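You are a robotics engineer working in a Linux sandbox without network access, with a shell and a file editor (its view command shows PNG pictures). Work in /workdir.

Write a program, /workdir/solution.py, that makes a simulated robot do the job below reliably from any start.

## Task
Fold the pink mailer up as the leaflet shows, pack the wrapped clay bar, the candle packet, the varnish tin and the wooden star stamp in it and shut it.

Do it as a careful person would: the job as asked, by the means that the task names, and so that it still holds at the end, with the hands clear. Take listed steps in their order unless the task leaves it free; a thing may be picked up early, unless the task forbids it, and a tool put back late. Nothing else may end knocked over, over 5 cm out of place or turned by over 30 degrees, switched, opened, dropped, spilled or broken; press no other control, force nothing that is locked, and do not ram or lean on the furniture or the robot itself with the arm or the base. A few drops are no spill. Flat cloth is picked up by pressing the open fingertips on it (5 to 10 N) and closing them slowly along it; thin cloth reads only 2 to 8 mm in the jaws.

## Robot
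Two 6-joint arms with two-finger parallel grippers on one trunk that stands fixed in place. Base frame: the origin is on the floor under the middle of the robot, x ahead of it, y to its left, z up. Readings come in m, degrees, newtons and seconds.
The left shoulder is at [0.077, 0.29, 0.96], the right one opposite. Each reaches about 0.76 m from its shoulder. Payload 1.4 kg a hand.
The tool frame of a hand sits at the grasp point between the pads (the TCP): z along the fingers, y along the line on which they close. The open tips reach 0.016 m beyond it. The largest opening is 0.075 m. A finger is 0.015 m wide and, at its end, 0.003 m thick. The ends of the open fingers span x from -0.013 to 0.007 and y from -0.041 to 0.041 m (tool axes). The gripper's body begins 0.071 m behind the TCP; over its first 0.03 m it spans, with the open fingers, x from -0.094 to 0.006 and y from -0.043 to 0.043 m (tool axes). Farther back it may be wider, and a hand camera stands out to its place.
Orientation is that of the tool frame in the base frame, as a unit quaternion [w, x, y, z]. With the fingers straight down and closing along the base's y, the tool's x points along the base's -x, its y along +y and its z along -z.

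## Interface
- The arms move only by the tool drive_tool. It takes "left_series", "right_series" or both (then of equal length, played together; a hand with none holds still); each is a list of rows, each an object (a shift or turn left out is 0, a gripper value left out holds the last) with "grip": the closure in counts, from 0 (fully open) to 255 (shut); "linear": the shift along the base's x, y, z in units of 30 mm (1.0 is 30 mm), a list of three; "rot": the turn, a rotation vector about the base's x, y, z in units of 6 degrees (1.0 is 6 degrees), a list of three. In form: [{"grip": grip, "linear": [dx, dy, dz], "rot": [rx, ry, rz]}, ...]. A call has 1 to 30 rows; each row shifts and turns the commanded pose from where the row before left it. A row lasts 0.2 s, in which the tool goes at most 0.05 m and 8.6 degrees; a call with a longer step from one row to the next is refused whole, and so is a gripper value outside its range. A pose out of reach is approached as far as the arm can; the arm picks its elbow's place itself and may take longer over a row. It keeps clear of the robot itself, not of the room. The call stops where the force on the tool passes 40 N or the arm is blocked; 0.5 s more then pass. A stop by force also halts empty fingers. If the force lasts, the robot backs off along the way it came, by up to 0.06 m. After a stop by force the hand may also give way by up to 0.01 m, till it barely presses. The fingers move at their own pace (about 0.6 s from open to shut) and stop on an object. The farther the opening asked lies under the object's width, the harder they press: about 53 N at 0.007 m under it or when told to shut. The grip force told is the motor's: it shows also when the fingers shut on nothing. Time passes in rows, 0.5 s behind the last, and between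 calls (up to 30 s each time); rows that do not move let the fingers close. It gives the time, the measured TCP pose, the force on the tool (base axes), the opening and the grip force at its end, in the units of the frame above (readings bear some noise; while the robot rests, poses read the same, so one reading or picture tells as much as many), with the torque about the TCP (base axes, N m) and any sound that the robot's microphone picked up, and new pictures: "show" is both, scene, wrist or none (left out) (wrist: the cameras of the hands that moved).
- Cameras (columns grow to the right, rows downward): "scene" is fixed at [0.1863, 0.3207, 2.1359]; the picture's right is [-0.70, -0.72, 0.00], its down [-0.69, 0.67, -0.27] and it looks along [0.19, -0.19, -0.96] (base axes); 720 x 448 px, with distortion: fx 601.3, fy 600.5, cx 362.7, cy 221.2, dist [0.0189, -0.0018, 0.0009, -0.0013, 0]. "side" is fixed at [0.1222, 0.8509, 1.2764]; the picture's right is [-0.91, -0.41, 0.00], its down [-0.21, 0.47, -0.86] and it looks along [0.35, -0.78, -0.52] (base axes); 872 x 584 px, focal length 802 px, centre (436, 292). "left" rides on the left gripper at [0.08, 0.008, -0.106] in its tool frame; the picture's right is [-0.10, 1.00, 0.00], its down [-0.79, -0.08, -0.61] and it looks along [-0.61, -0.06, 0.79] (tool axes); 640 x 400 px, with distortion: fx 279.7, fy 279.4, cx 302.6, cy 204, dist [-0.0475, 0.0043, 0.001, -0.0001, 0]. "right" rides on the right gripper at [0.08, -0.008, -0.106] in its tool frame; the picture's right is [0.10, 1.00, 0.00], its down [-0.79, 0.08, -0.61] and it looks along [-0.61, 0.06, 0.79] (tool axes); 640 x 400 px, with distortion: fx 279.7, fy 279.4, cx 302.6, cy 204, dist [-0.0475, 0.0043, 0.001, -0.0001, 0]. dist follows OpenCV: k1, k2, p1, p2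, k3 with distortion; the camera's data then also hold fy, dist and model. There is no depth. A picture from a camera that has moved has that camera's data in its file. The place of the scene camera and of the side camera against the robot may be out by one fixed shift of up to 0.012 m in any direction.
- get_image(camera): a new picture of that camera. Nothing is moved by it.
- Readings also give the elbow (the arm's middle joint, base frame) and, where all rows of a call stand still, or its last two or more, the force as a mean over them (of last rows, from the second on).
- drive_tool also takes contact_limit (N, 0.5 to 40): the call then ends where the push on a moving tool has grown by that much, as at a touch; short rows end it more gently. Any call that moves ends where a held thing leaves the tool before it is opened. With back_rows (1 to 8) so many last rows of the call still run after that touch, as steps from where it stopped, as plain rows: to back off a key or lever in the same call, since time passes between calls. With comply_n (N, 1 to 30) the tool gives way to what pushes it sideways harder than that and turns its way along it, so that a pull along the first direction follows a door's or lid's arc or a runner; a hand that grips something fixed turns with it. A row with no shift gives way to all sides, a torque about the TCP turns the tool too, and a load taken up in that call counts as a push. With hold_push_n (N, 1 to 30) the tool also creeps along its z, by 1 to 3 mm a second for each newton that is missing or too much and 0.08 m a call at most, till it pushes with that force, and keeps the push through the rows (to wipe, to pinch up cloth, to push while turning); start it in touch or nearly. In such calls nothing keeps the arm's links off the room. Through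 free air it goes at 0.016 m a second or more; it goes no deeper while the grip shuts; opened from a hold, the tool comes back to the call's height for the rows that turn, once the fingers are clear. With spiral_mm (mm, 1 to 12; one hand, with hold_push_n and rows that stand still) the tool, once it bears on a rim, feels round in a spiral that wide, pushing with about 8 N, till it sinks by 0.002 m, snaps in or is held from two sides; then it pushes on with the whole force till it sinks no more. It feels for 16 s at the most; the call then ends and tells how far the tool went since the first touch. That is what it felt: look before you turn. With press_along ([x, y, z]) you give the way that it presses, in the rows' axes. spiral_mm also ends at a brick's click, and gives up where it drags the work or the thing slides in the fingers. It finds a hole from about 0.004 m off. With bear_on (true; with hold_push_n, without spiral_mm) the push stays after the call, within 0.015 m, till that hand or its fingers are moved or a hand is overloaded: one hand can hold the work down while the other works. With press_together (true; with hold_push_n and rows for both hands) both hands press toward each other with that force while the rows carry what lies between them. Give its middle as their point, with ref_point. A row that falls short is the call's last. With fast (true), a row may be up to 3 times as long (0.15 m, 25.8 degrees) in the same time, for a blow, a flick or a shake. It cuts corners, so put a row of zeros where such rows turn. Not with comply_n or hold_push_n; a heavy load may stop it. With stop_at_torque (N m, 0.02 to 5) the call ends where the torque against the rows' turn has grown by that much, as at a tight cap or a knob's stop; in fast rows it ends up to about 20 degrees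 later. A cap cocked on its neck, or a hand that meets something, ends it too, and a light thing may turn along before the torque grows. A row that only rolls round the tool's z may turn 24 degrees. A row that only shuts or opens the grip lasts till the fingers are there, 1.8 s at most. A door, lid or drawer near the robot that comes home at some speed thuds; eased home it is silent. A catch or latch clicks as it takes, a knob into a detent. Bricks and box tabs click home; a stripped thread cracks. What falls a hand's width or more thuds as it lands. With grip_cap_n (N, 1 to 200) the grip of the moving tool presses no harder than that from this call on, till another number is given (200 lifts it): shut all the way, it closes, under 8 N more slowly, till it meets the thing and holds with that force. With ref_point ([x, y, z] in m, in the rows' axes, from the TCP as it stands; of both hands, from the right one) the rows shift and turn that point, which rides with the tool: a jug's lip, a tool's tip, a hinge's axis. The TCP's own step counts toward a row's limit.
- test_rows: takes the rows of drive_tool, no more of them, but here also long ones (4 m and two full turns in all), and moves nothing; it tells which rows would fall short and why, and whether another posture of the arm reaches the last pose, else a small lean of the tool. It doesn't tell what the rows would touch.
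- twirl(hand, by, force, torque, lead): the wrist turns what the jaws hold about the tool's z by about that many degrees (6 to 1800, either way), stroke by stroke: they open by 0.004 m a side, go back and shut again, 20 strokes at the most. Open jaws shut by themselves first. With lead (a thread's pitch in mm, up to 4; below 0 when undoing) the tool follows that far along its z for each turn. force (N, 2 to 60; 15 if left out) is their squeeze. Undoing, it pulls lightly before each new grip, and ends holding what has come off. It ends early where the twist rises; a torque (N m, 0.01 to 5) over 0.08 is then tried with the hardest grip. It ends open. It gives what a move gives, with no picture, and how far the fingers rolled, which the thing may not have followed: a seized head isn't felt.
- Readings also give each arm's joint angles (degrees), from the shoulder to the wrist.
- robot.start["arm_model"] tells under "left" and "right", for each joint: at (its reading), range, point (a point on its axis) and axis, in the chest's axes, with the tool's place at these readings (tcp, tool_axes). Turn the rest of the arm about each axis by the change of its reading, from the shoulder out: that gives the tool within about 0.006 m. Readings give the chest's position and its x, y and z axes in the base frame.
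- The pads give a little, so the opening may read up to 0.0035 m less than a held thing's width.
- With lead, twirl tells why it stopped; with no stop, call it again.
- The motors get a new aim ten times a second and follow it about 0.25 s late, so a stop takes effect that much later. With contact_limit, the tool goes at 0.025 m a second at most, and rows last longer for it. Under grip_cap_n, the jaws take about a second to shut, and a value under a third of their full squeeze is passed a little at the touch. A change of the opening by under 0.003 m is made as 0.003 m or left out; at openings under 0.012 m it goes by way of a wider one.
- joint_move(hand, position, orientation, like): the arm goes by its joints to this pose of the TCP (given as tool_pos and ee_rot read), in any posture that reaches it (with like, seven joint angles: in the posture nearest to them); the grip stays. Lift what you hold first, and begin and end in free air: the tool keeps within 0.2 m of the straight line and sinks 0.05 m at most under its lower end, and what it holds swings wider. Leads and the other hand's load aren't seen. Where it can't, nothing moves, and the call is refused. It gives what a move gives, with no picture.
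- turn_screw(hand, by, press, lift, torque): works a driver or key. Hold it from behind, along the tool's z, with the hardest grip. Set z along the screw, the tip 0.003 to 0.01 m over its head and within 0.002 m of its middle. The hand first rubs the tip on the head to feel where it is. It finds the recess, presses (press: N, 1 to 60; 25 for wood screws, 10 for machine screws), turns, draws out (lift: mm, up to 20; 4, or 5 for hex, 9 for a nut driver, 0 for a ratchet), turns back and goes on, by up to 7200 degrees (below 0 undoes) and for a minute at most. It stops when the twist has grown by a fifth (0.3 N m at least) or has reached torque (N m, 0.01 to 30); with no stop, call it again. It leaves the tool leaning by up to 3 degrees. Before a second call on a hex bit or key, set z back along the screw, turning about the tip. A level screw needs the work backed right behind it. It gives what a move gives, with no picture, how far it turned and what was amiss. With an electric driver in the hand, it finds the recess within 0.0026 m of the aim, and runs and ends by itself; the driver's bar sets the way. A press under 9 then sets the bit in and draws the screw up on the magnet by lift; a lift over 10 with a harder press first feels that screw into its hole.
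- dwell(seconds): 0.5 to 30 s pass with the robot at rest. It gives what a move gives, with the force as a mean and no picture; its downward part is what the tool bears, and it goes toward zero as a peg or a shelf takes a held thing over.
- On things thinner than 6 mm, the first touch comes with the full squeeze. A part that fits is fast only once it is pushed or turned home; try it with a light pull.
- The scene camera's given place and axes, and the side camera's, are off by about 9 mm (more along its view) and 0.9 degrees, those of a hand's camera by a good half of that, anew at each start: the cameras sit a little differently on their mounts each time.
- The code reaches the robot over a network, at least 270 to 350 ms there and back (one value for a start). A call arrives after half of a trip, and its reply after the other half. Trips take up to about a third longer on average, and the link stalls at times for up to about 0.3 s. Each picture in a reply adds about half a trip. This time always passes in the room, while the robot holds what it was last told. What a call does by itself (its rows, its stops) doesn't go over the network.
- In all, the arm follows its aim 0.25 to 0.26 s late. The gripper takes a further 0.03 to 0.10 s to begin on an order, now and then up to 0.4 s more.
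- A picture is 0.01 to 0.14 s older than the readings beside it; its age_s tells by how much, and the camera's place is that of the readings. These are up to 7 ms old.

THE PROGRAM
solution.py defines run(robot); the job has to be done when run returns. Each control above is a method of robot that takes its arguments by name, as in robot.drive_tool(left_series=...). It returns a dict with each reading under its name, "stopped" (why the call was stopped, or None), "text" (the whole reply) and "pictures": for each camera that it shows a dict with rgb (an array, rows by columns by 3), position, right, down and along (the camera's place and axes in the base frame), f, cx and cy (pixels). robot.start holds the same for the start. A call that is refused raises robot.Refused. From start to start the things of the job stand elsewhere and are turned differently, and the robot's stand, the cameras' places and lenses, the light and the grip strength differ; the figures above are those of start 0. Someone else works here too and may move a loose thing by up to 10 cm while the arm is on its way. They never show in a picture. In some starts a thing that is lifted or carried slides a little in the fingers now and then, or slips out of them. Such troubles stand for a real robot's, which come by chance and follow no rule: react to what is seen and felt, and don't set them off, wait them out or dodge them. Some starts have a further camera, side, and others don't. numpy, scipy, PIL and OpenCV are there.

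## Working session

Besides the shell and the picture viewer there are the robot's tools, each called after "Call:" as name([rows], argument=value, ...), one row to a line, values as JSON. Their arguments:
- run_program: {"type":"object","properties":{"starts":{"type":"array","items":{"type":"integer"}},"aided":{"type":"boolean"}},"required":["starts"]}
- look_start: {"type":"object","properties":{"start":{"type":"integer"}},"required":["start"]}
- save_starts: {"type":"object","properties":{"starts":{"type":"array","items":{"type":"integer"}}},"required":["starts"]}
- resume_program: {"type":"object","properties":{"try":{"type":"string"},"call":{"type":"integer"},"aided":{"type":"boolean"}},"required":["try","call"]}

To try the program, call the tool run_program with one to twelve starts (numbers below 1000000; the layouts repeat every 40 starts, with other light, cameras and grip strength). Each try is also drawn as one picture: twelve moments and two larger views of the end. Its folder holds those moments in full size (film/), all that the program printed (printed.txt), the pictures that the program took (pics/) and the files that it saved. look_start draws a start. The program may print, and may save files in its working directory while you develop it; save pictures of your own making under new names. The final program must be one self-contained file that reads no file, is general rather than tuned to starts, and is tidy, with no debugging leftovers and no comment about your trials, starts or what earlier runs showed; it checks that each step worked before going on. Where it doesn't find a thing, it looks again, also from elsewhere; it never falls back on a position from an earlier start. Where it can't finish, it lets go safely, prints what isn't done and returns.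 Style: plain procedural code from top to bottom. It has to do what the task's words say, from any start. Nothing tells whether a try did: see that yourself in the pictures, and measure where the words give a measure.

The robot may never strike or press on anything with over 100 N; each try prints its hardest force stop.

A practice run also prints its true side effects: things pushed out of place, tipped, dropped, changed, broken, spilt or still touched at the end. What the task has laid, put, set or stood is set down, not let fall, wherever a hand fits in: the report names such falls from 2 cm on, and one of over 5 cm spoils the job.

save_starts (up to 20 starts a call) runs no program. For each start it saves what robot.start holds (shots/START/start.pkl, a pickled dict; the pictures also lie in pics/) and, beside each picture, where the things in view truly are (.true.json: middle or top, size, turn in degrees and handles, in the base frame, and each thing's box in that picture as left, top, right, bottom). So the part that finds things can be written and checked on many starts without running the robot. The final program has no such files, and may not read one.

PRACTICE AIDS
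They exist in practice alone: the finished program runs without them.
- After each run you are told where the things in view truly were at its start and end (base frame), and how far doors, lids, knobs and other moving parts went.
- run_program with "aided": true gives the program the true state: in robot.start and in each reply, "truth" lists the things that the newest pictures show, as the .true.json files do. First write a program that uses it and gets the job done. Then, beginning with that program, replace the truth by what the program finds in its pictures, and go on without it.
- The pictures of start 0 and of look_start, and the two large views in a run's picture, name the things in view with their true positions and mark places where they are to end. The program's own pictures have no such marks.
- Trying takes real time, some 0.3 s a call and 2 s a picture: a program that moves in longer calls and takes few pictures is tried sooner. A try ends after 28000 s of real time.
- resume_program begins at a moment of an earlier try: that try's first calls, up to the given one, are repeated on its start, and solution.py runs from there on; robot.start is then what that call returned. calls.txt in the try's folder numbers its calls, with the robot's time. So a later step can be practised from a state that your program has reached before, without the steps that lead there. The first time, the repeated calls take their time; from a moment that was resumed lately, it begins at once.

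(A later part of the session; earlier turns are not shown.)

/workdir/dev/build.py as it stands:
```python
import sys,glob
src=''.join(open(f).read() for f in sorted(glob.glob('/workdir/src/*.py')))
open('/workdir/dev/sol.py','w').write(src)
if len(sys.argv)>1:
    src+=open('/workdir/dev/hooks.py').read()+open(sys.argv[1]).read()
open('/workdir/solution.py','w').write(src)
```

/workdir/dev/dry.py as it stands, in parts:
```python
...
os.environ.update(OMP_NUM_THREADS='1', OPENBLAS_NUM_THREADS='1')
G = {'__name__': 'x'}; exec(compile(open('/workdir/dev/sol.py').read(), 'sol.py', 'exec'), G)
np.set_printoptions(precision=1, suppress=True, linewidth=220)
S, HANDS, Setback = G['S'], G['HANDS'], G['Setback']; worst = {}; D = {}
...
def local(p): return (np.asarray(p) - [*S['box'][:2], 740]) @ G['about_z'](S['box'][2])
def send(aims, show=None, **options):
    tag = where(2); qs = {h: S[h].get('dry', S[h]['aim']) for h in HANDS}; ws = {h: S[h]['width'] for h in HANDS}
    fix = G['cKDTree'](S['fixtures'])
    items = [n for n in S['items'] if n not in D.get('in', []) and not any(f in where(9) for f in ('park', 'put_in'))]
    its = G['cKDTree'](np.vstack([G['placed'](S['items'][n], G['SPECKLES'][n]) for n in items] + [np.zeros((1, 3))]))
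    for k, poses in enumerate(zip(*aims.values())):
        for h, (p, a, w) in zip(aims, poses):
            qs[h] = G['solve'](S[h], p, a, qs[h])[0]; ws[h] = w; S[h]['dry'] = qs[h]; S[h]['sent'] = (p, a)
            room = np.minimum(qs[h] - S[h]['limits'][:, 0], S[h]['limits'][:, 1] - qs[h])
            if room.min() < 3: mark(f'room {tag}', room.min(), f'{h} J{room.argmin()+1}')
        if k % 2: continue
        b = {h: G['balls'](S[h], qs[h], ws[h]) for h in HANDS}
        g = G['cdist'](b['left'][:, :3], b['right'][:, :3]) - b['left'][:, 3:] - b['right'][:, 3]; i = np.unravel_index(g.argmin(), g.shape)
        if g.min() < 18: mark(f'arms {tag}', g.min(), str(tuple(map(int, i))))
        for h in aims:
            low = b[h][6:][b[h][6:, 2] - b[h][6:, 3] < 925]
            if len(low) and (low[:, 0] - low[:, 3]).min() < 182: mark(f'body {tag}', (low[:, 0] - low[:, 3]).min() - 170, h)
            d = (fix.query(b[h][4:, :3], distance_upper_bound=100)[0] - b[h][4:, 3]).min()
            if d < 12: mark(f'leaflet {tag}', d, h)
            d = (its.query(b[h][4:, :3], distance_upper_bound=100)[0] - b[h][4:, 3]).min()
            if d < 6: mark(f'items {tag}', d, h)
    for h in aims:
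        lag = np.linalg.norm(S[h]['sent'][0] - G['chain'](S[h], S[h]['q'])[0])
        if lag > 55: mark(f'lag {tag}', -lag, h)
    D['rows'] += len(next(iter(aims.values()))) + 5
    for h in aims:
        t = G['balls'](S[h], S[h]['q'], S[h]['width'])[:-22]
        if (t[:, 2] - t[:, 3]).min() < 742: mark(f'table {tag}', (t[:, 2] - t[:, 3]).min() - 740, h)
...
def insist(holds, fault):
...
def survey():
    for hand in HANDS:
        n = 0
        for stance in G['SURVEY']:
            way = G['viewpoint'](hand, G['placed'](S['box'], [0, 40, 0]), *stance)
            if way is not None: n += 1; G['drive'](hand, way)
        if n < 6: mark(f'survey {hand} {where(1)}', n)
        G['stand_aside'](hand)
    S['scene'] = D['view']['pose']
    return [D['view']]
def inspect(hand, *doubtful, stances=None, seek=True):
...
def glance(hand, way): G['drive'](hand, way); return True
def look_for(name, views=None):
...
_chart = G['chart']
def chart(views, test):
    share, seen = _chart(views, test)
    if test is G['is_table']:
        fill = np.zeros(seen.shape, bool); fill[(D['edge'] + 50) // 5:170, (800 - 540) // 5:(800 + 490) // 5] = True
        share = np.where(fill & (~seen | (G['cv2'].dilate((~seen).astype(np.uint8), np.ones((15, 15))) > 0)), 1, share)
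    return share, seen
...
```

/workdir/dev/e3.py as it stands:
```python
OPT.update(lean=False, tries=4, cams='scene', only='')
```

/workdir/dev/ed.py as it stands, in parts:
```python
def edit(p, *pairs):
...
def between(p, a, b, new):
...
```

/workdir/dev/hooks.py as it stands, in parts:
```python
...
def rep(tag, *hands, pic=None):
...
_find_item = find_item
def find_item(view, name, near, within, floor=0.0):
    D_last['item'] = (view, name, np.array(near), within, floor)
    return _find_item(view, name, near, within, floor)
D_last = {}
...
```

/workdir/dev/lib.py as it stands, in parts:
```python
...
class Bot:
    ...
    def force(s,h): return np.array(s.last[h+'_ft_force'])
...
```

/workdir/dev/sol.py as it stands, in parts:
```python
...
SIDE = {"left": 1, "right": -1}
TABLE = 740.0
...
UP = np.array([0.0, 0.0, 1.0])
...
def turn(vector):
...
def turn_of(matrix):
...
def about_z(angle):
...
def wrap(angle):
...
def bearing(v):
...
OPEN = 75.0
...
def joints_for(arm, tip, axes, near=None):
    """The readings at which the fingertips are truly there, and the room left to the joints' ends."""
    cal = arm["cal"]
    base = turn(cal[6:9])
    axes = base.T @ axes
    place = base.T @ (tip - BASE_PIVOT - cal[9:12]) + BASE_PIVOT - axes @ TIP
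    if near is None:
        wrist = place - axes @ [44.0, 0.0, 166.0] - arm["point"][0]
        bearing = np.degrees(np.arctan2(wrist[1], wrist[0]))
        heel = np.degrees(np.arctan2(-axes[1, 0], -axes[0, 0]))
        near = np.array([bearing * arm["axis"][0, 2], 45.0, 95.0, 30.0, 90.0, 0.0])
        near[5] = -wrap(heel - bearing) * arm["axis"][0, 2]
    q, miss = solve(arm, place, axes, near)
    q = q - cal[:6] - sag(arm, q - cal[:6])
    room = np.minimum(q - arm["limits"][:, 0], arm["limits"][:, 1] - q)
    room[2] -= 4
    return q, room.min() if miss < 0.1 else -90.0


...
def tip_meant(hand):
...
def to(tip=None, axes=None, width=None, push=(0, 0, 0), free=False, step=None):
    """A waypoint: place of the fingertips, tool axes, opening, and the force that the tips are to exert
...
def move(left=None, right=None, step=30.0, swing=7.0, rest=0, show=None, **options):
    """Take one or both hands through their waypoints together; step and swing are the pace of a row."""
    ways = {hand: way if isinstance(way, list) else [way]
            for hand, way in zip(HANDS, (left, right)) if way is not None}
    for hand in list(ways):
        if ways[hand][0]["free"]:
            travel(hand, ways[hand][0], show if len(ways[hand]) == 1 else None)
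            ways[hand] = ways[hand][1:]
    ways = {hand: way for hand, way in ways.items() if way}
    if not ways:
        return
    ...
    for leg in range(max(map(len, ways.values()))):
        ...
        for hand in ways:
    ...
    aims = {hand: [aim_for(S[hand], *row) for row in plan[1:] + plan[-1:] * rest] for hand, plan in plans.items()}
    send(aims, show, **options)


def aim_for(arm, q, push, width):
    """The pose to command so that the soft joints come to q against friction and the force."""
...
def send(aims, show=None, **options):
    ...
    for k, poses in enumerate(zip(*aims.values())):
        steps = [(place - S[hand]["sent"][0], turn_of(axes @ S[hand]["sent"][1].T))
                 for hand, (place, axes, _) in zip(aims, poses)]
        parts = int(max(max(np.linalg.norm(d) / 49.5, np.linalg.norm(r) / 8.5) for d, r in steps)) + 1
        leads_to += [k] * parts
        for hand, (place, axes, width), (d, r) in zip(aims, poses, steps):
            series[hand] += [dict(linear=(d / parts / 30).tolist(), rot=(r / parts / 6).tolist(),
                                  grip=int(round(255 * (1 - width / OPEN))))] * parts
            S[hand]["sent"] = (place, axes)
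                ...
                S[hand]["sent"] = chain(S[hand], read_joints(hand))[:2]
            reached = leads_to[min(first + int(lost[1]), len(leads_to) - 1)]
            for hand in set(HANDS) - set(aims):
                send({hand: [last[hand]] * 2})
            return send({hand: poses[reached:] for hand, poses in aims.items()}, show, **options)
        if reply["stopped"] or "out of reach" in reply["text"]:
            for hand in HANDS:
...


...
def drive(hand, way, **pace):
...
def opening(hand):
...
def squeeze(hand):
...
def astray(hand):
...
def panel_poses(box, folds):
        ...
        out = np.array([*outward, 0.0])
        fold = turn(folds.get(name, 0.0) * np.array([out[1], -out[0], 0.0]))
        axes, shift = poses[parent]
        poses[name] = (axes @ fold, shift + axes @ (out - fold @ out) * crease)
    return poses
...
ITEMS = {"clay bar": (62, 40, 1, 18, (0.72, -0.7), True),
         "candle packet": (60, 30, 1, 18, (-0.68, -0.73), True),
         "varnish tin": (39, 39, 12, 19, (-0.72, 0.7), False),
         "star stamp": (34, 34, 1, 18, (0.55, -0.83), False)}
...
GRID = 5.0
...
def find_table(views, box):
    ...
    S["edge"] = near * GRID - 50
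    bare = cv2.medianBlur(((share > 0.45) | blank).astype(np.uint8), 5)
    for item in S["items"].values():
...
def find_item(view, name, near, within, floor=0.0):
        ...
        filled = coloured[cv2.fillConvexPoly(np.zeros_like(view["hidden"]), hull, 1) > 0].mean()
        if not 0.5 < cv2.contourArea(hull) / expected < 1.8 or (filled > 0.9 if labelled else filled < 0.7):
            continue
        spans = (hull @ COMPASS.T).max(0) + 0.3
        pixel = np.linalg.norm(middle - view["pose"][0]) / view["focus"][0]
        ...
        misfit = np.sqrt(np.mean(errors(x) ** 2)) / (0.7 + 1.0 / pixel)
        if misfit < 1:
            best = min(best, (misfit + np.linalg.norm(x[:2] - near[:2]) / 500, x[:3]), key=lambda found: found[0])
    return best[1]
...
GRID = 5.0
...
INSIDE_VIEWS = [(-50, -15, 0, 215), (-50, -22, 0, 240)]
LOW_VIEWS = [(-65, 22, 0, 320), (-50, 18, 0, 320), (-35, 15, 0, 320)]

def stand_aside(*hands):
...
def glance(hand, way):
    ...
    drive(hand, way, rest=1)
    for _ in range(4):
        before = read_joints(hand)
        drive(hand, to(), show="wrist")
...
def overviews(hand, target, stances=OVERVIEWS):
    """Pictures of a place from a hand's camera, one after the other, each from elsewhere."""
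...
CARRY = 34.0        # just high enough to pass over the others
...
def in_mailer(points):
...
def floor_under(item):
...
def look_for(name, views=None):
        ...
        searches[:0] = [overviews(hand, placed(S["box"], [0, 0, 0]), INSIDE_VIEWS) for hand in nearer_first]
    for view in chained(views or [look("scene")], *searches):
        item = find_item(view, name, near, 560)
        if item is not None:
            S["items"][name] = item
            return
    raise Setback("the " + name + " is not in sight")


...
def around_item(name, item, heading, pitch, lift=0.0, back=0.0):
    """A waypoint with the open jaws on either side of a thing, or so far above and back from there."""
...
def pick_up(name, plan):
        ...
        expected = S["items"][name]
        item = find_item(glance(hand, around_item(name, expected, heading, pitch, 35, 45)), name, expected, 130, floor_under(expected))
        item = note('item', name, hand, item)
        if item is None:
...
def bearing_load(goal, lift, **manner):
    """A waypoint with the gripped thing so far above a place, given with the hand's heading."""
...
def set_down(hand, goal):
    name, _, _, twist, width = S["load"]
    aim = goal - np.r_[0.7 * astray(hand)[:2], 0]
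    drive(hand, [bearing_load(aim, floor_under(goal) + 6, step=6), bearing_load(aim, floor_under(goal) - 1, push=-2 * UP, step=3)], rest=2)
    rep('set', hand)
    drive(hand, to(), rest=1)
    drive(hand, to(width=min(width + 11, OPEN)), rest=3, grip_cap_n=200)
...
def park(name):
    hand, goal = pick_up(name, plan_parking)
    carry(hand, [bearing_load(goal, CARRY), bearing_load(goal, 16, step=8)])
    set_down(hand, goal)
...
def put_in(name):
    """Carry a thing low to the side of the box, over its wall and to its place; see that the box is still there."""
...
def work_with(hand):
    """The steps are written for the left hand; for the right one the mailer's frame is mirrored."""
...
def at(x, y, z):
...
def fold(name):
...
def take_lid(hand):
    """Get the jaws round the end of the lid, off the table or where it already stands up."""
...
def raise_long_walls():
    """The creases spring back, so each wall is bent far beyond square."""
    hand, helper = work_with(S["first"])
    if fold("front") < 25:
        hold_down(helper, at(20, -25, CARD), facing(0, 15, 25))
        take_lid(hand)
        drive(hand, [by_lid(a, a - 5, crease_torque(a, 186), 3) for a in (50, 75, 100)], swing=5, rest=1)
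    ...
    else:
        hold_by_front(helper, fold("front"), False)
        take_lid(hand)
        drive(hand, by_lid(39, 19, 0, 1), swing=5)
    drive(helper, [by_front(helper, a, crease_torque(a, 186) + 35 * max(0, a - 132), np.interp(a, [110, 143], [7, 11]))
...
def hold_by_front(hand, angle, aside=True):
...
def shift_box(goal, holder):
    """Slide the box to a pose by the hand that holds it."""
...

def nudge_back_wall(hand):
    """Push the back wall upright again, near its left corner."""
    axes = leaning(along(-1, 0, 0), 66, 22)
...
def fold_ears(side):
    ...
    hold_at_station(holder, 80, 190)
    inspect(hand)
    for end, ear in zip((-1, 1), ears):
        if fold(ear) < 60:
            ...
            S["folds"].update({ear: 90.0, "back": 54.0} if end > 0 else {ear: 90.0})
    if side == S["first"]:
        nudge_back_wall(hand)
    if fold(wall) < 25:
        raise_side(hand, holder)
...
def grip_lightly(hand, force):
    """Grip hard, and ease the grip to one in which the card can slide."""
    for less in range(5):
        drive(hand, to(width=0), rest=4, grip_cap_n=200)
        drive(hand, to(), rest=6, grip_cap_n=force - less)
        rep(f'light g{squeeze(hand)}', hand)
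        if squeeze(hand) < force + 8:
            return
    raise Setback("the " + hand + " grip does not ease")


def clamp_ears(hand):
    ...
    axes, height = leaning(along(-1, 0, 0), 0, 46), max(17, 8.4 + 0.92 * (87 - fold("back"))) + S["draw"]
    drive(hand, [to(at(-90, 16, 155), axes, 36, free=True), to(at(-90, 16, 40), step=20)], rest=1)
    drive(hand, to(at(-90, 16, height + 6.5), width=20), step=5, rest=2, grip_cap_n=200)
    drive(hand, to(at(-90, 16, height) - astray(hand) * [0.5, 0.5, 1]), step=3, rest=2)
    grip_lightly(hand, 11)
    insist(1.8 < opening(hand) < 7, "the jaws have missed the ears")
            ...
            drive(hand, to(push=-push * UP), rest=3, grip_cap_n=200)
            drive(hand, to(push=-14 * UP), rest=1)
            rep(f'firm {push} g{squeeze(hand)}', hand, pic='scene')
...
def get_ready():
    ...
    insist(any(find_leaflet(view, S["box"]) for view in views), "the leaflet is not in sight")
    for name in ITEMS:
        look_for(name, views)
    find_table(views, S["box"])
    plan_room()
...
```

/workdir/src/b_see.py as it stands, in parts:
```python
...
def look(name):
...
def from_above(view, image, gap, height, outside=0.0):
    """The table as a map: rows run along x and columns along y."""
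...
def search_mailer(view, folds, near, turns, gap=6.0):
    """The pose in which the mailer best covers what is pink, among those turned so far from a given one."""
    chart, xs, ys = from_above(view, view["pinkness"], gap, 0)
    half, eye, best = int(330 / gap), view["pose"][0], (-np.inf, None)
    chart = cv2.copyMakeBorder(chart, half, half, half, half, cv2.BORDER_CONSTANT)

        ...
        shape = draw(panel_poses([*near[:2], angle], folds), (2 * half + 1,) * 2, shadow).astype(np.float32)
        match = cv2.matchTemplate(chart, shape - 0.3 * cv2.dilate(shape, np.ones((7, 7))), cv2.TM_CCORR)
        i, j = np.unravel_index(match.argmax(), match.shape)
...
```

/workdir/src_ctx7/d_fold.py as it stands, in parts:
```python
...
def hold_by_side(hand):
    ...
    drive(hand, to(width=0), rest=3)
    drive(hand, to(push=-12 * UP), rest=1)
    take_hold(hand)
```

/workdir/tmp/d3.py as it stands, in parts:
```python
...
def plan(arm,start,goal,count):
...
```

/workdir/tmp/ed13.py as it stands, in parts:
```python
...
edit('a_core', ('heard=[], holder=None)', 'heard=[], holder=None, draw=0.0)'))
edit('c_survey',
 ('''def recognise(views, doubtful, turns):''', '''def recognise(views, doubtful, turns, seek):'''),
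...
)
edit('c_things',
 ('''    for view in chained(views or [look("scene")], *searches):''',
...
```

View /workdir/tmp/a.png

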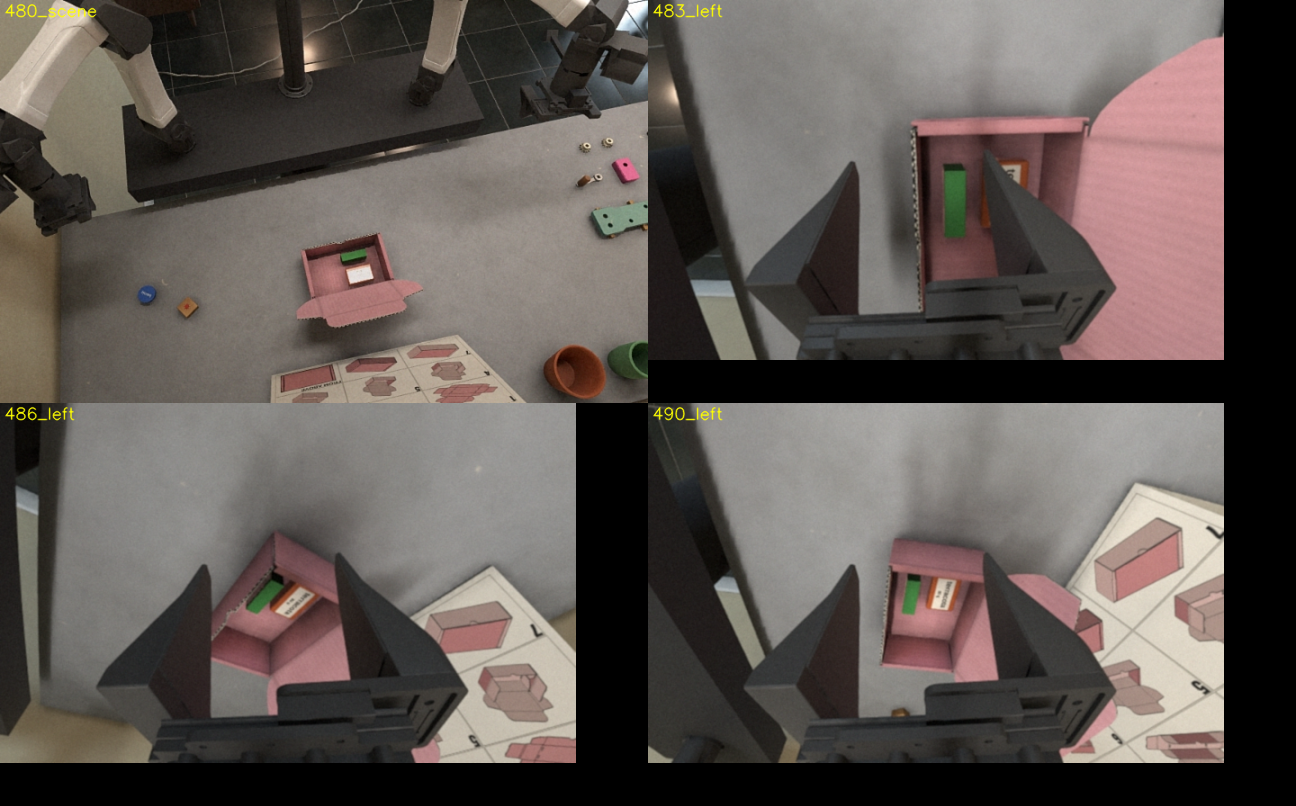

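```bash
cd /workdir; python3 - <<'E'
import sys; sys.path.insert(0,'/workdir/dev'); from ed import *
edit('a_core',
('''def send(aims, show=None, **options):
    """Command the poses in turn."""''', '''def send(aims, show=None, jolts=0, **options):
    """Command the poses in turn; go on where card has slid out of the jaws, and after so many stops by force."""'''),
('''        steps = [(place - S[hand]["sent"][0], turn_of(axes @ S[hand]["sent"][1].T))
                 for hand, (place, axes, _) in zip(aims, poses)]
        parts = int(max(max(np.linalg.norm(d) / 49.5, np.linalg.norm(r) / 8.5) for d, r in steps)) + 1''',
'''        shifts = [(place - S[hand]["sent"][0], turn_of(axes @ S[hand]["sent"][1].T))
                  for hand, (place, axes, _) in zip(aims, poses)]
        parts = int(max(max(np.linalg.norm(d) / 49.5, np.linalg.norm(r) / 8.5) for d, r in shifts)) + 1'''),
('zip(aims, poses, steps)', 'zip(aims, poses, shifts)'),
('grip=int(round(255 * (1 - width / OPEN))))', 'grip=int(round(255 * max(0, 1 - width / OPEN))))'),
('''        lost = re.search(r"row (\\d+).*left the tool", reply["text"])
        if lost:
''', '''        halt = re.search(r"row (\\d+).*(left the tool|passed its limit)", reply["text"])
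        jolts -= bool(halt) and halt[2] == "passed its limit"
        if halt and jolts >= 0:
'''),
('first + int(lost[1])', 'first + int(halt[1])'),
('''aims.items()}, show, **options)
        if reply''', '''aims.items()}, show, jolts, **options)
        if reply'''),
('''    send(aims, show, **options)


def aim_for''', '''    send(aims, show, int(step < 15), **options)


def aim_for'''),
('''        bearing = np.degrees(np.arctan2(wrist[1], wrist[0]))
        heel = np.degrees(np.arctan2(-axes[1, 0], -axes[0, 0]))
        near = np.array([bearing * arm["axis"][0, 2], 45.0, 95.0, 30.0, 90.0, 0.0])
        near[5] = -wrap(heel - bearing) * arm["axis"][0, 2]
''', '''        near = np.array([bearing(wrist), 45.0, 95.0, 30.0, 90.0, wrap(bearing(wrist) - bearing(-axes[:, 0]))])
        near[[0, 5]] *= arm["axis"][0, 2]
'''))
edit('a_shape', ('''        fold = turn(folds.get(name, 0.0) * np.array([out[1], -out[0], 0.0]))
        axes, shift = poses[parent]
        poses[name] = (axes @ fold, shift + axes @ (out - fold @ out) * crease)''', '''        bend = turn(folds.get(name, 0.0) * np.array([out[1], -out[0], 0.0]))
        axes, shift = poses[parent]
        poses[name] = (axes @ bend, shift + axes @ (out - bend @ out) * crease)'''))
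edit('b_see', ('''    chart, xs, ys = from_above(view, view["pinkness"], gap, 0)''', '''    pink, xs, ys = from_above(view, view["pinkness"], gap, 0)'''),
('chart = cv2.copyMakeBorder(chart,', 'pink = cv2.copyMakeBorder(pink,'), ('cv2.matchTemplate(chart,', 'cv2.matchTemplate(pink,'))
edit('d_fold',
('''    """Grip hard, and ease the grip to one in which the card can slide."""
    for less in range(5):
        drive(hand, to(width=0), rest=4, grip_cap_n=200)
        drive(hand, to(), rest=6, grip_cap_n=force - less)
        rep(f'light g{squeeze(hand)}', hand)
        if squeeze(hand) < force + 8:
            return
    raise Setback("the " + hand + " grip does not ease")
''', '''    """Grip hard, and ease the grip to one in which the card can slide; where it does not ease, grip anew."""
    for again in range(3):
        if again:
            drive(hand, to(width=opening(hand) + 6), rest=3, grip_cap_n=200)
        drive(hand, to(width=0), rest=4, grip_cap_n=200)
        drive(hand, to(), rest=6, grip_cap_n=force - again)
        rep(f'light g{squeeze(hand)}', hand)
        if squeeze(hand) < force + 8 or opening(hand) < 1.2:
            return
'''),
('''axes, 36, free=True), to(at(-90, 16, 40), step=20)], rest=1)
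    drive(hand, to(at(-90, 16, height + 6.5), width=20), step=5, rest=2, grip_cap_n=200)
    drive(hand, to(at(-90, 16, height) - astray(hand) * [0.5, 0.5, 1]), step=3, rest=2)
''', '''axes, 40, free=True), to(at(-92, 16, 46), step=20)], rest=1)
    drive(hand, to(at(-92, 16, height + 6.5)), step=5, rest=2, grip_cap_n=200)
    drive(hand, to(at(-91, 16, height) - astray(hand) * [0.5, 0.5, 1]), step=3, rest=2)
    drive(hand, to(width=14), rest=2)
'''),
('drive(hand, to(push=-14 * UP), rest=1)', 'drive(hand, to(push=-12 * UP), rest=1)'),
('''    if side == S["first"]:
        nudge_back_wall(hand)
''', '''    nudge_back_wall(hand)
'''),
('''    hand, helper = work_with(S["first"])
    if fold("front") < 25:''', '''    hand, helper = work_with(S["first"])
    if fold("front") > 72 and fold("back") > 66:
        return
    if fold("front") < 25:'''),
('''        hold_by_front(helper, fold("front"), False)
        take_lid(hand)''', '''        hold_by_front(helper, fold("front"), False)
        shift_box(S["sideways"], helper)
        take_lid(hand)'''))
edit('b_things',
('''def chart(views, test):
    """The share of the pictures in which each place on the table passes a test."""
    votes = sum(from_above(view, np.dstack([test(view), np.ones_like(view["hidden"])]) * (view["hidden"] == 0)[..., None], GRID, 0)[0]
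                for view in views)
''', '''def chart(views, test, darkest=0):
    """The share of the pictures in which each place on the table passes a test, and whether any shows it."""
    shown = [(view["hidden"] == 0) & (view["grey"] > darkest) for view in views]
    votes = sum(from_above(view, np.dstack([test(view) & valid, valid]), GRID, 0)[0] for view, valid in zip(views, shown))
'''),
('((share > 0.45) | blank)', '((chart(views, is_table, 70)[0] > 0.5) | blank)'),
('''def find_item(view, name, near, within, floor=0.0):
    """The pose of a thing that the picture shows whole, no further than that from a place; or None."""''',
'''def find_item(view, name, near, within, floor=0.0, upright=True):
    """The pose of a thing that the picture shows whole, no further than that from a place; or None.

    One that need not be upright is known by its colour and rough size alone."""'''),
('''        if not 0.5 < cv2.contourArea(hull) / expected < 1.8 or (filled > 0.9 if labelled else filled < 0.7):
            continue
''', '''        if upright:
            likely = 0.5 < cv2.contourArea(hull) / expected < 1.8 and (filled < 0.9 if labelled else filled > 0.7)
        else:
            likely = 0.4 < cv2.contourArea(hull) / expected < 1.5 and all(
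                np.linalg.norm(item[:2] - middle[:2]) > 18 for known, item in S["items"].items() if known != name)
        if not likely:
            continue
'''),
('        if misfit < 1:\n', '        if misfit < (1 if upright else 5):\n'))
edit('c_survey', ('''LOW_VIEWS =''', '''DOWN_VIEWS = [(-30, -25, 0, 300), (-30, -12, 0, 300)]
LOW_VIEWS ='''))
edit('c_things',
('''    for view in chained(views or [look("scene")], *searches):
        item = find_item(view, name, near, 560)
        if item is not None:
            S["items"][name] = item
            return
    raise Setback("the " + name + " is not in sight")
''', '''    tried = []
    for view in chained(views or [look("scene")], *searches):
        item = find_item(view, name, near, 560)
        if item is not None:
            S["items"][name] = item
            return
        tried += [find_item(view, name, near, 450, upright=False)] if name in S["items"] else []
    tried = np.reshape([item for item in tried if item is not None], (-1, 3))
    agreeing = (cdist(tried[:, :2], tried[:, :2]) < 12).sum(1)
    insist(agreeing.max(initial=0) > 1, "the " + name + " is not in sight")
    S["items"][name] = tried[agreeing.argmax()]
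'''),
('''    for _ in range(4):
        hand, heading, pitch, goal = plan(name)''', '''    for attempt in range(4):
        hand, heading, pitch, goal = plan(name)'''),
('''        item = find_item(glance(hand, around_item(name, expected, heading, pitch, 35, 45)), name, expected, 130, floor_under(expected))
''', '''        view = glance(hand, around_item(name, expected, heading, pitch, 35, 45))
        item = find_item(view, name, expected, 130, floor_under(expected), attempt < 2)
'''),
('''    name, _, _, twist, width = S["load"]
    aim = goal - np.r_[0.7 * astray(hand)[:2], 0]
    drive(hand, [bearing_load(aim, floor_under(goal) + 6, step=6), bearing_load(aim, floor_under(goal) - 1, push=-2 * UP, step=3)], rest=2)
    rep('set', hand)
''', '''    """Lower the gripped thing till it rests; where it meets something on the way, try a little to either side."""
    name, _, _, twist, width = S["load"]
    drift, aside = np.r_[0.7 * astray(hand)[:2], 0], about_z(goal[2])[:, 0] * np.sign(in_mailer(goal)[1])
    for goal in goal + np.outer([0, 9, -9, 0], aside):
        drive(hand, [bearing_load(goal - drift, floor_under(goal) + lift, push=-push * UP, step=step)
                     for lift, push, step in ((24, 0, 6), (6, 0, 6), (-1, 2, 3))], rest=2)
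        rep('set', hand)
        if astray(hand)[2] < 9:
            break
        drive(hand, to(tip_meant(hand)[0] + 28 * UP), step=8)
    else:
        raise Setback("the " + name + " does not come to rest")
'''),
('''[bearing_load(goal, CARRY), bearing_load(goal, 16, step=8)]''', '''[bearing_load(goal, CARRY), bearing_load(goal, 26, step=8)]'''))
edit('f_run', ('''    for name in ITEMS:
        look_for(name, views)
''', '''    for hand in HANDS:
        views += islice(overviews(hand, np.array([300.0, 430.0 * SIDE[hand], TABLE]), DOWN_VIEWS), 1)
        stand_aside(hand)
    for name in ITEMS:
        look_for(name, views)
'''), ('''        inspect(hand)
        put_in(name)''', '''        inspect(hand, "lid", seek=False)
        put_in(name)'''))
E
sed -i 's/^def find_item(view, name, near, within, floor=0.0):/def find_item(view, name, near, within, floor=0.0, upright=True):/; s/return _find_item(view, name, near, within, floor)/return _find_item(view, name, near, within, floor, upright)/' dev/hooks.py; python3 dev/build.py dev/e3.py; python3 dev/lint.py; cat dev/dry.py | head -120
```

```text
shadows state in try_creases
shadows angles in try_creases
unused local None in run
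unused local None in call
unused local b in rep
unused local a in rep
unused local set_up_arms in run
unused local None in run
shadows set_up_arms in run
never used: ['_set_up']
keys read, never written: set() written, never read: set()
"""dry run of the whole job on the layouts: perfect robot, true vision; reports setbacks, joint room and gaps"""
import sys, pickle, os, numpy as np, traceback, time, glob, json
os.environ.update(OMP_NUM_THREADS='1', OPENBLAS_NUM_THREADS='1')
G = {'__name__': 'x'}; exec(compile(open('/workdir/dev/sol.py').read(), 'sol.py', 'exec'), G)
np.set_printoptions(precision=1, suppress=True, linewidth=220)
S, HANDS, Setback = G['S'], G['HANDS'], G['Setback']; worst = {}; D = {}
TN={'clay bar':'wrapped clay bar','candle packet':'candle packet','varnish tin':'varnish tin','star stamp':'wooden star stamp'}
def truth(s):
    T={}
    for f in glob.glob(f'/workdir/shots/{s}/pics/*.true.json'):
        d=json.load(open(f)); d=d if isinstance(d,list) else d.get('things',d)
        for t in d: T[t['name']]=t
    return T
def pose(t): return np.array([t['centre'][0]*1000,t['centre'][1]*1000,t['yaw']])
def mark(k, v, tag=''):
    if v < worst.get(k, (1e9,))[0]: worst[k] = (round(float(v), 1), tag)
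def where(n=3):
    return '>'.join([f'{f.name}:{f.lineno}' for f in traceback.extract_stack() if f.filename == 'sol.py' and f.name not in ('move', 'drive', 'send', 'run', 'persist')][-n:])
def local(p): return (np.asarray(p) - [*S['box'][:2], 740]) @ G['about_z'](S['box'][2])
def send(aims, show=None, **options):
    tag = where(2); qs = {h: S[h].get('dry', S[h]['aim']) for h in HANDS}; ws = {h: S[h]['width'] for h in HANDS}
    fix = G['cKDTree'](S['fixtures'])
    items = [n for n in S['items'] if n not in D.get('in', []) and not any(f in where(9) for f in ('park', 'put_in'))]
    its = G['cKDTree'](np.vstack([G['placed'](S['items'][n], G['SPECKLES'][n]) for n in items] + [np.zeros((1, 3))]))
    for k, poses in enumerate(zip(*aims.values())):
        for h, (p, a, w) in zip(aims, poses):
            qs[h] = G['solve'](S[h], p, a, qs[h])[0]; ws[h] = w; S[h]['dry'] = qs[h]; S[h]['sent'] = (p, a)
            room = np.minimum(qs[h] - S[h]['limits'][:, 0], S[h]['limits'][:, 1] - qs[h])
            if room.min() < 3: mark(f'room {tag}', room.min(), f'{h} J{room.argmin()+1}')
        if k % 2: continue
        b = {h: G['balls'](S[h], qs[h], ws[h]) for h in HANDS}
        g = G['cdist'](b['left'][:, :3], b['right'][:, :3]) - b['left'][:, 3:] - b['right'][:, 3]; i = np.unravel_index(g.argmin(), g.shape)
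        if g.min() < 18: mark(f'arms {tag}', g.min(), str(tuple(map(int, i))))
        for h in aims:
            low = b[h][6:][b[h][6:, 2] - b[h][6:, 3] < 925]
            if len(low) and (low[:, 0] - low[:, 3]).min() < 182: mark(f'body {tag}', (low[:, 0] - low[:, 3]).min() - 170, h)
            d = (fix.query(b[h][4:, :3], distance_upper_bound=100)[0] - b[h][4:, 3]).min()
            if d < 12: mark(f'leaflet {tag}', d, h)
            d = (its.query(b[h][4:, :3], distance_upper_bound=100)[0] - b[h][4:, 3]).min()
            if d < 6: mark(f'items {tag}', d, h)
    for h in aims:
        lag = np.linalg.norm(S[h]['sent'][0] - G['chain'](S[h], S[h]['q'])[0])
        if lag > 55: mark(f'lag {tag}', -lag, h)
    D['rows'] += len(next(iter(aims.values()))) + 5
    for h in aims:
        t = G['balls'](S[h], S[h]['q'], S[h]['width'])[:-22]
        if (t[:, 2] - t[:, 3]).min() < 742: mark(f'table {tag}', (t[:, 2] - t[:, 3]).min() - 740, h)
_route = G['find_route']
def find_route(hand, goal, width):
    t = time.time(); r = _route(hand, goal, width)
    if r[1] > 8: mark(f'route {where(4)[:-22]}', -r[1], f'{hand} {time.time() - t:.0f}s')
    return r
_insist = G['insist']
def insist(holds, fault):
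    if any(w in fault for w in ('clear way', 'cannot')): _insist(holds, fault)
def survey():
    for hand in HANDS:
        n = 0
        for stance in G['SURVEY']:
            way = G['viewpoint'](hand, G['placed'](S['box'], [0, 40, 0]), *stance)
            if way is not None: n += 1; G['drive'](hand, way)
        if n < 6: mark(f'survey {hand} {where(1)}', n)
        G['stand_aside'](hand)
    S['scene'] = D['view']['pose']
    return [D['view']]
def inspect(hand, *doubtful, stances=None, seek=True):
    if not any(True for _ in G['overviews'](hand, G['placed'](S['box'], [0, 30, 40]), stances or G['OVERVIEWS'])): raise Setback('no overview')
def glance(hand, way): G['drive'](hand, way); return True
def look_for(name, views=None):
    if name not in S['items']:
        S['items'][name] = pose(D['T'][TN[name]]) if TN[name] in D['T'] else S['box'] + [0, 400 * (1 if name[0] == 'c' else -1), 0]
def find_blank(): S['box'] = pose(D['T']['pink mailer']); G['find_leaflet'](D['view'], S['box'])
def persist(creases, step, *a):
    t = time.time(); r = D['rows']
    try: step(*a)
    except Setback as e:
        D['fail'] = f'{step.__name__}{a}: {e} ' + '>'.join(f'{f.name}:{f.lineno}' for f in traceback.extract_tb(e.__traceback__)[2:] if f.name not in ('move', 'drive', 'insist', '_insist', 'leg_length', '<genexpr>', '<listcomp>')); raise
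    if VERBOSE: print('  ', step.__name__, a, D['rows'] - r, f'{time.time() - t:.1f}s', S['box'])
    if step.__name__ == 'pack': D.setdefault('in', []).append(a[0])
    if step.__name__ == STOP: raise SystemExit
def counted(name):
    f = G[name]
    def g(*a): D[name] = D.get(name, 0) + 1; return f(*a)
    G[name] = g
_chart = G['chart']
def chart(views, test):
    share, seen = _chart(views, test)
    if test is G['is_table']:
        fill = np.zeros(seen.shape, bool); fill[(D['edge'] + 50) // 5:170, (800 - 540) // 5:(800 + 490) // 5] = True
        share = np.where(fill & (~seen | (G['cv2'].dilate((~seen).astype(np.uint8), np.ones((15, 15))) > 0)), 1, share)
    return share, seen
_table = G['find_table']
def find_table(views, box):
    G['chart'] = _chart; _table(views, box); D['edge'] = int(S['edge']); G['chart'] = chart; _table(views, box); S['edge'] = D['edge']; G['chart'] = _chart
G['find_table'] = find_table
counted('park'); counted('slide_blank')
nothing = lambda *a, **k: None
G.update(check_unmoved=nothing, send=send, rep=nothing, note=lambda k, *a: a[-1], learn_friction=nothing, anchor=nothing, call=lambda *a, **k: S['reply'], find_route=find_route, insist=insist, survey=survey, inspect=inspect,
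         glance=glance, look_for=look_for, find_blank=find_blank, persist=persist, look=nothing, fixed_views=lambda: [D['view']], find_item=lambda view, name, near, *a: S['items'][name], print=nothing)
_set_up, _read = G['set_up_arms'], G['read_joints']
def set_up_arms(robot):
    G['read_joints'] = _read; _set_up(robot)
    v = G['view_of']('scene', robot.start['pictures']['scene'])
    r = G['fit_camera'](v, pose(D['T']['pink mailer']), (24,16,10,6,3,3), np.array([1,1,1,12,12,12.]))
    if r: v['pose'] = r[0]
    D['view'] = v; G['read_joints'] = lambda h: S[h]['q'].copy()
G.update(set_up_arms=set_up_arms, opening=lambda h: 30.0, squeeze=lambda h: 10.0)
_home = G['squeeze_home']; G['squeeze_home'] = lambda h: _home(h) or True
_joints_for = G['joints_for']
def joints_for(arm, tip, axes, near=None):
    q, room = _joints_for(arm, tip, axes, near)
    names = [f.name for f in traceback.extract_stack()[-3:]]
    if room < 7 and ('plan_leg' in names or names[1] == 'travel'):
        r = np.minimum(q - arm['limits'][:, 0], arm['limits'][:, 1] - q); r[2] -= 4
        at = '>'.join([f'{f.name}:{f.lineno}' for f in traceback.extract_stack() if f.filename == 'sol.py' and f.name not in ('move', 'drive', 'send', 'run', 'persist', 'plan_leg', 'leg_length', '<genexpr>', '<listcomp>', 'travel')][-2:])
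        mark('REACH ' + at, room, f"{'left' if arm is S['left'] else 'right'} J{r.argmin() + 1} q={q.round()} tip={tip.round()}")
        if room > -60: room = 7
    return q, room
G['joints_for'] = joints_for
args = sys.argv[1:]; VERBOSE = '-v' in args; STOP = next((a[2:] for a in args if a.startswith('-s')), None)
```

```bash
cd /workdir; export OMP_NUM_THREADS=1 OPENBLAS_NUM_THREADS=1; sed -i 's/send(aims, show, int(step < 15), \*\*options)/send(aims, show, 1, **options)/' src/a_core.py; sed -i 's/^def send(aims, show=None, \*\*options):/def send(aims, show=None, jolts=0, **options):/; s/^def chart(views, test):/def chart(views, test, darkest=0):/; s/    share, seen = _chart(views, test)/    share, seen = _chart(views, test, darkest)/' dev/dry.py; sed -i 's/^def glance(hand, way): G\[.drive.\](hand, way); return True/def glance(hand, way): G["drive"](hand, way); return D["view"]/' dev/dry.py; python3 dev/build.py dev/e3.py; (python3 dev/dry.py 34 36 | grep -v lag | cut -c1-200) & python3 dev/dry.py 37 39 | grep -v lag | cut -c1-200; wait
```

```text
Traceback (most recent call last):
  File "/workdir/dev/dry.py", line 124, in <module>
    try: G['run'](R)
         ~~~~~~~~^^^
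  File "sol.py", line 2339, in run
    persist(*step)
    ~~~~~~~^^^^^^^
  File "/workdir/dev/dry.py", line 75, in persist
    try: step(*a)
         ~~~~^^^^
  File "sol.py", line 2247, in get_ready
    find_table(views, S["box"])
    ~~~~~~~~~~^^^^^^^^^^^^^^^^^
  File "/workdir/dev/dry.py", line 94, in find_table
    G['chart'] = _chart; _table(views, box); D['edge'] = int(S['edge']); G['chart'] = chart; _table(views, box); S['edge'] = D['edge']; G['chart'] = _chart
                                                                                             ~~~~~~^^^^^^^^^^^^
  File "sol.py", line 1059, in find_table
    share, seen = chart(views, is_table)
                  ~~~~~^^^^^^^^^^^^^^^^^
  File "/workdir/dev/dry.py", line 87, in chart
    share, seen = _chart(views, test, darkest)
                  ~~~~~~^^^^^^^^^^^^^^^^^^^^^^
TypeError: chart() takes 2 positional arguments but 3 were given
Traceback (most recent call last):
  File "/workdir/dev/dry.py", line 124, in <module>
    try: G['run'](R)
         ~~~~~~~~^^^
  File "sol.py", line 2339, in run
    persist(*step)
    ~~~~~~~^^^^^^^
  File "/workdir/dev/dry.py", line 75, in persist
    try: step(*a)
         ~~~~^^^^
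  File "sol.py", line 2247, in get_ready
    find_table(views, S["box"])
    ~~~~~~~~~~^^^^^^^^^^^^^^^^^
  File "/workdir/dev/dry.py", line 94, in find_table
    G['chart'] = _chart; _table(views, box); D['edge'] = int(S['edge']); G['chart'] = chart; _table(views, box); S['edge'] = D['edge']; G['chart'] = _chart
                                                                                             ~~~~~~^^^^^^^^^^^^
  File "sol.py", line 1059, in find_table
    share, seen = chart(views, is_table)
                  ~~~~~^^^^^^^^^^^^^^^^^
  File "/workdir/dev/dry.py", line 87, in chart
    share, seen = _chart(views, test, darkest)
                  ~~~~~~^^^^^^^^^^^^^^^^^^^^^^
TypeError: chart() takes 2 positional arguments but 3 were given
```

```bash
cd /workdir; cat dev/build.py; grep -n "^def \|^# ---" src/b_things.py src/c_survey.py; cat dev/ed.py
```

```text
import sys,glob
src=''.join(open(f).read() for f in sorted(glob.glob('/workdir/src/*.py')))
open('/workdir/dev/sol.py','w').write(src)
if len(sys.argv)>1:
    src+=open('/workdir/dev/hooks.py').read()+open(sys.argv[1]).read()
open('/workdir/solution.py','w').write(src)
src/b_things.py:3:# ---------------------------------------------------------------- the table and what is on it
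src/b_things.py:8:def chart(views, test, darkest=0):
src/b_things.py:15:def cells(points):
src/b_things.py:20:def places(mask):
src/b_things.py:24:def footprint(box, margin, folds=None):
src/b_things.py:29:def find_table(views, box):
src/b_things.py:45:def find_leaflet(view, box):
src/b_things.py:66:def on_level(view, pixel, height):
src/b_things.py:73:def hulls_of(mask):
src/b_things.py:79:def find_item(view, name, near, within, floor=0.0, upright=True):
src/c_survey.py:3:# ---------------------------------------------------------------- calibration
src/c_survey.py:9:def find_fingertip(grey, guess):
src/c_survey.py:25:def mounted(arm, cal):
src/c_survey.py:29:def find_fingertips(hand, views):
src/c_survey.py:36:def without_picture(view):
src/c_survey.py:40:def off_by(view, met, box, cal=None):
src/c_survey.py:45:def calibrate(sightings, box):
src/c_survey.py:61:# ---------------------------------------------------------------- the table and what is on it
src/c_survey.py:66:def chart(views, test):
src/c_survey.py:73:def cells(points):
src/c_survey.py:78:def places(mask):
src/c_survey.py:82:def footprint(box, margin, folds=None):
src/c_survey.py:87:def find_table(views, box):
src/c_survey.py:103:def find_leaflet(view, box):
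src/c_survey.py:124:def on_level(view, pixel, height):
src/c_survey.py:131:def hulls_of(mask):
src/c_survey.py:137:def find_item(view, name, near, within, floor=0.0):
src/c_survey.py:165:# ---------------------------------------------------------------- looking about
src/c_survey.py:176:def stand_aside(*hands):
src/c_survey.py:181:def viewpoint(hand, target, heading, pitch, roll, distance):
src/c_survey.py:195:def glance(hand, way):
src/c_survey.py:207:def overviews(hand, target, stances=OVERVIEWS):
src/c_survey.py:215:def blank_in(view):
src/c_survey.py:221:def find_blank():
src/c_survey.py:230:def survey():
src/c_survey.py:278:def recognise(views, doubtful, turns, seek):
src/c_survey.py:289:def inspect(hand, *doubtful, stances=OVERVIEWS, seek=True):
src/c_survey.py:306:def check_unmoved():
def edit(p, *pairs):
    p = '/workdir/src/' + p + '.py' if '/' not in p else p
    s=open(p).read()
    for a,b in pairs:
        assert s.count(a)==1, (p, a, s.count(a))
        s=s.replace(a,b)
    open(p,'w').write(s)
def between(p, a, b, new):
    p = '/workdir/src/' + p + '.py' if '/' not in p else p
    s=open(p).read(); i=s.index(a); j=s.index(b, i) if b else len(s)
    open(p,'w').write(s[:i]+new+s[j:])
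```

```bash
cd /workdir; export OMP_NUM_THREADS=1 OPENBLAS_NUM_THREADS=1; diff <(sed -n 59,162p src_ctx14/c_survey.py) src_ctx14/b_things.py; python3 - <<'E'
import sys; sys.path.insert(0,'/workdir/dev'); from ed import *
between('c_survey', '# ---------------------------------------------------------------- the table and what', '# ---------------------------------------------------------------- looking about', '')
E
python3 dev/build.py dev/e3.py; grep -o "^def [a-z_]*" dev/sol.py | sort | uniq -d; (python3 dev/dry.py 34 36 | grep -v lag | cut -c1-200) & python3 dev/dry.py 37 39 | grep -v lag | cut -c1-200; wait
```

```text
34 box [ 398. -140.  112.] edge 180 B [331.  65. 180.] A 419.0 rows 4932 parks 2 slides 2 17s
     body lay_blank:2166>slide_blank:1505 -3.4 left
     body <genexpr>:1584>scoop:1540 10.2 right
     arms raise_long_walls:1623 17.2 (17, 34)
     arms raise_long_walls:1627 15.3 (17, 17)
     arms hold_by_ears:1893>release:1672 17.8 (55, 17)
     body pick_up:1257>travel:564 7.8 left
     body put_in:1354>pick_up:1272 5.9 left
     body put_in:1354>pick_up:1273 9.1 left
     body put_in:1354>pick_up:1276 9.2 left
     body put_in:1354>pick_up:1277 9.0 left
36 box [ 445.    7. -113.] edge 300 B [440.  65. 180.] A 425.0 rows 4880 parks 2 slides 2 18s
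     REACH get_ready:2136 5.7 right J4 q=[ 42.  69.  33.  82. 102.  62.] tip=[411.  21. 798.]
     arms raise_long_walls:1630 17.0 (17, 30)
37 box [ 352.   40. -115.] edge 200 B [418.7  65.  180. ] A 425.0 rows 5120 parks 4 slides 2 19s
     arms raise_long_walls:1627 16.6 (17, 17)
39 box [ 428. -127. -116.] edge 300 B [440.  65. 180.] A 425.0 rows 4900 parks 2 slides 2 17s
```

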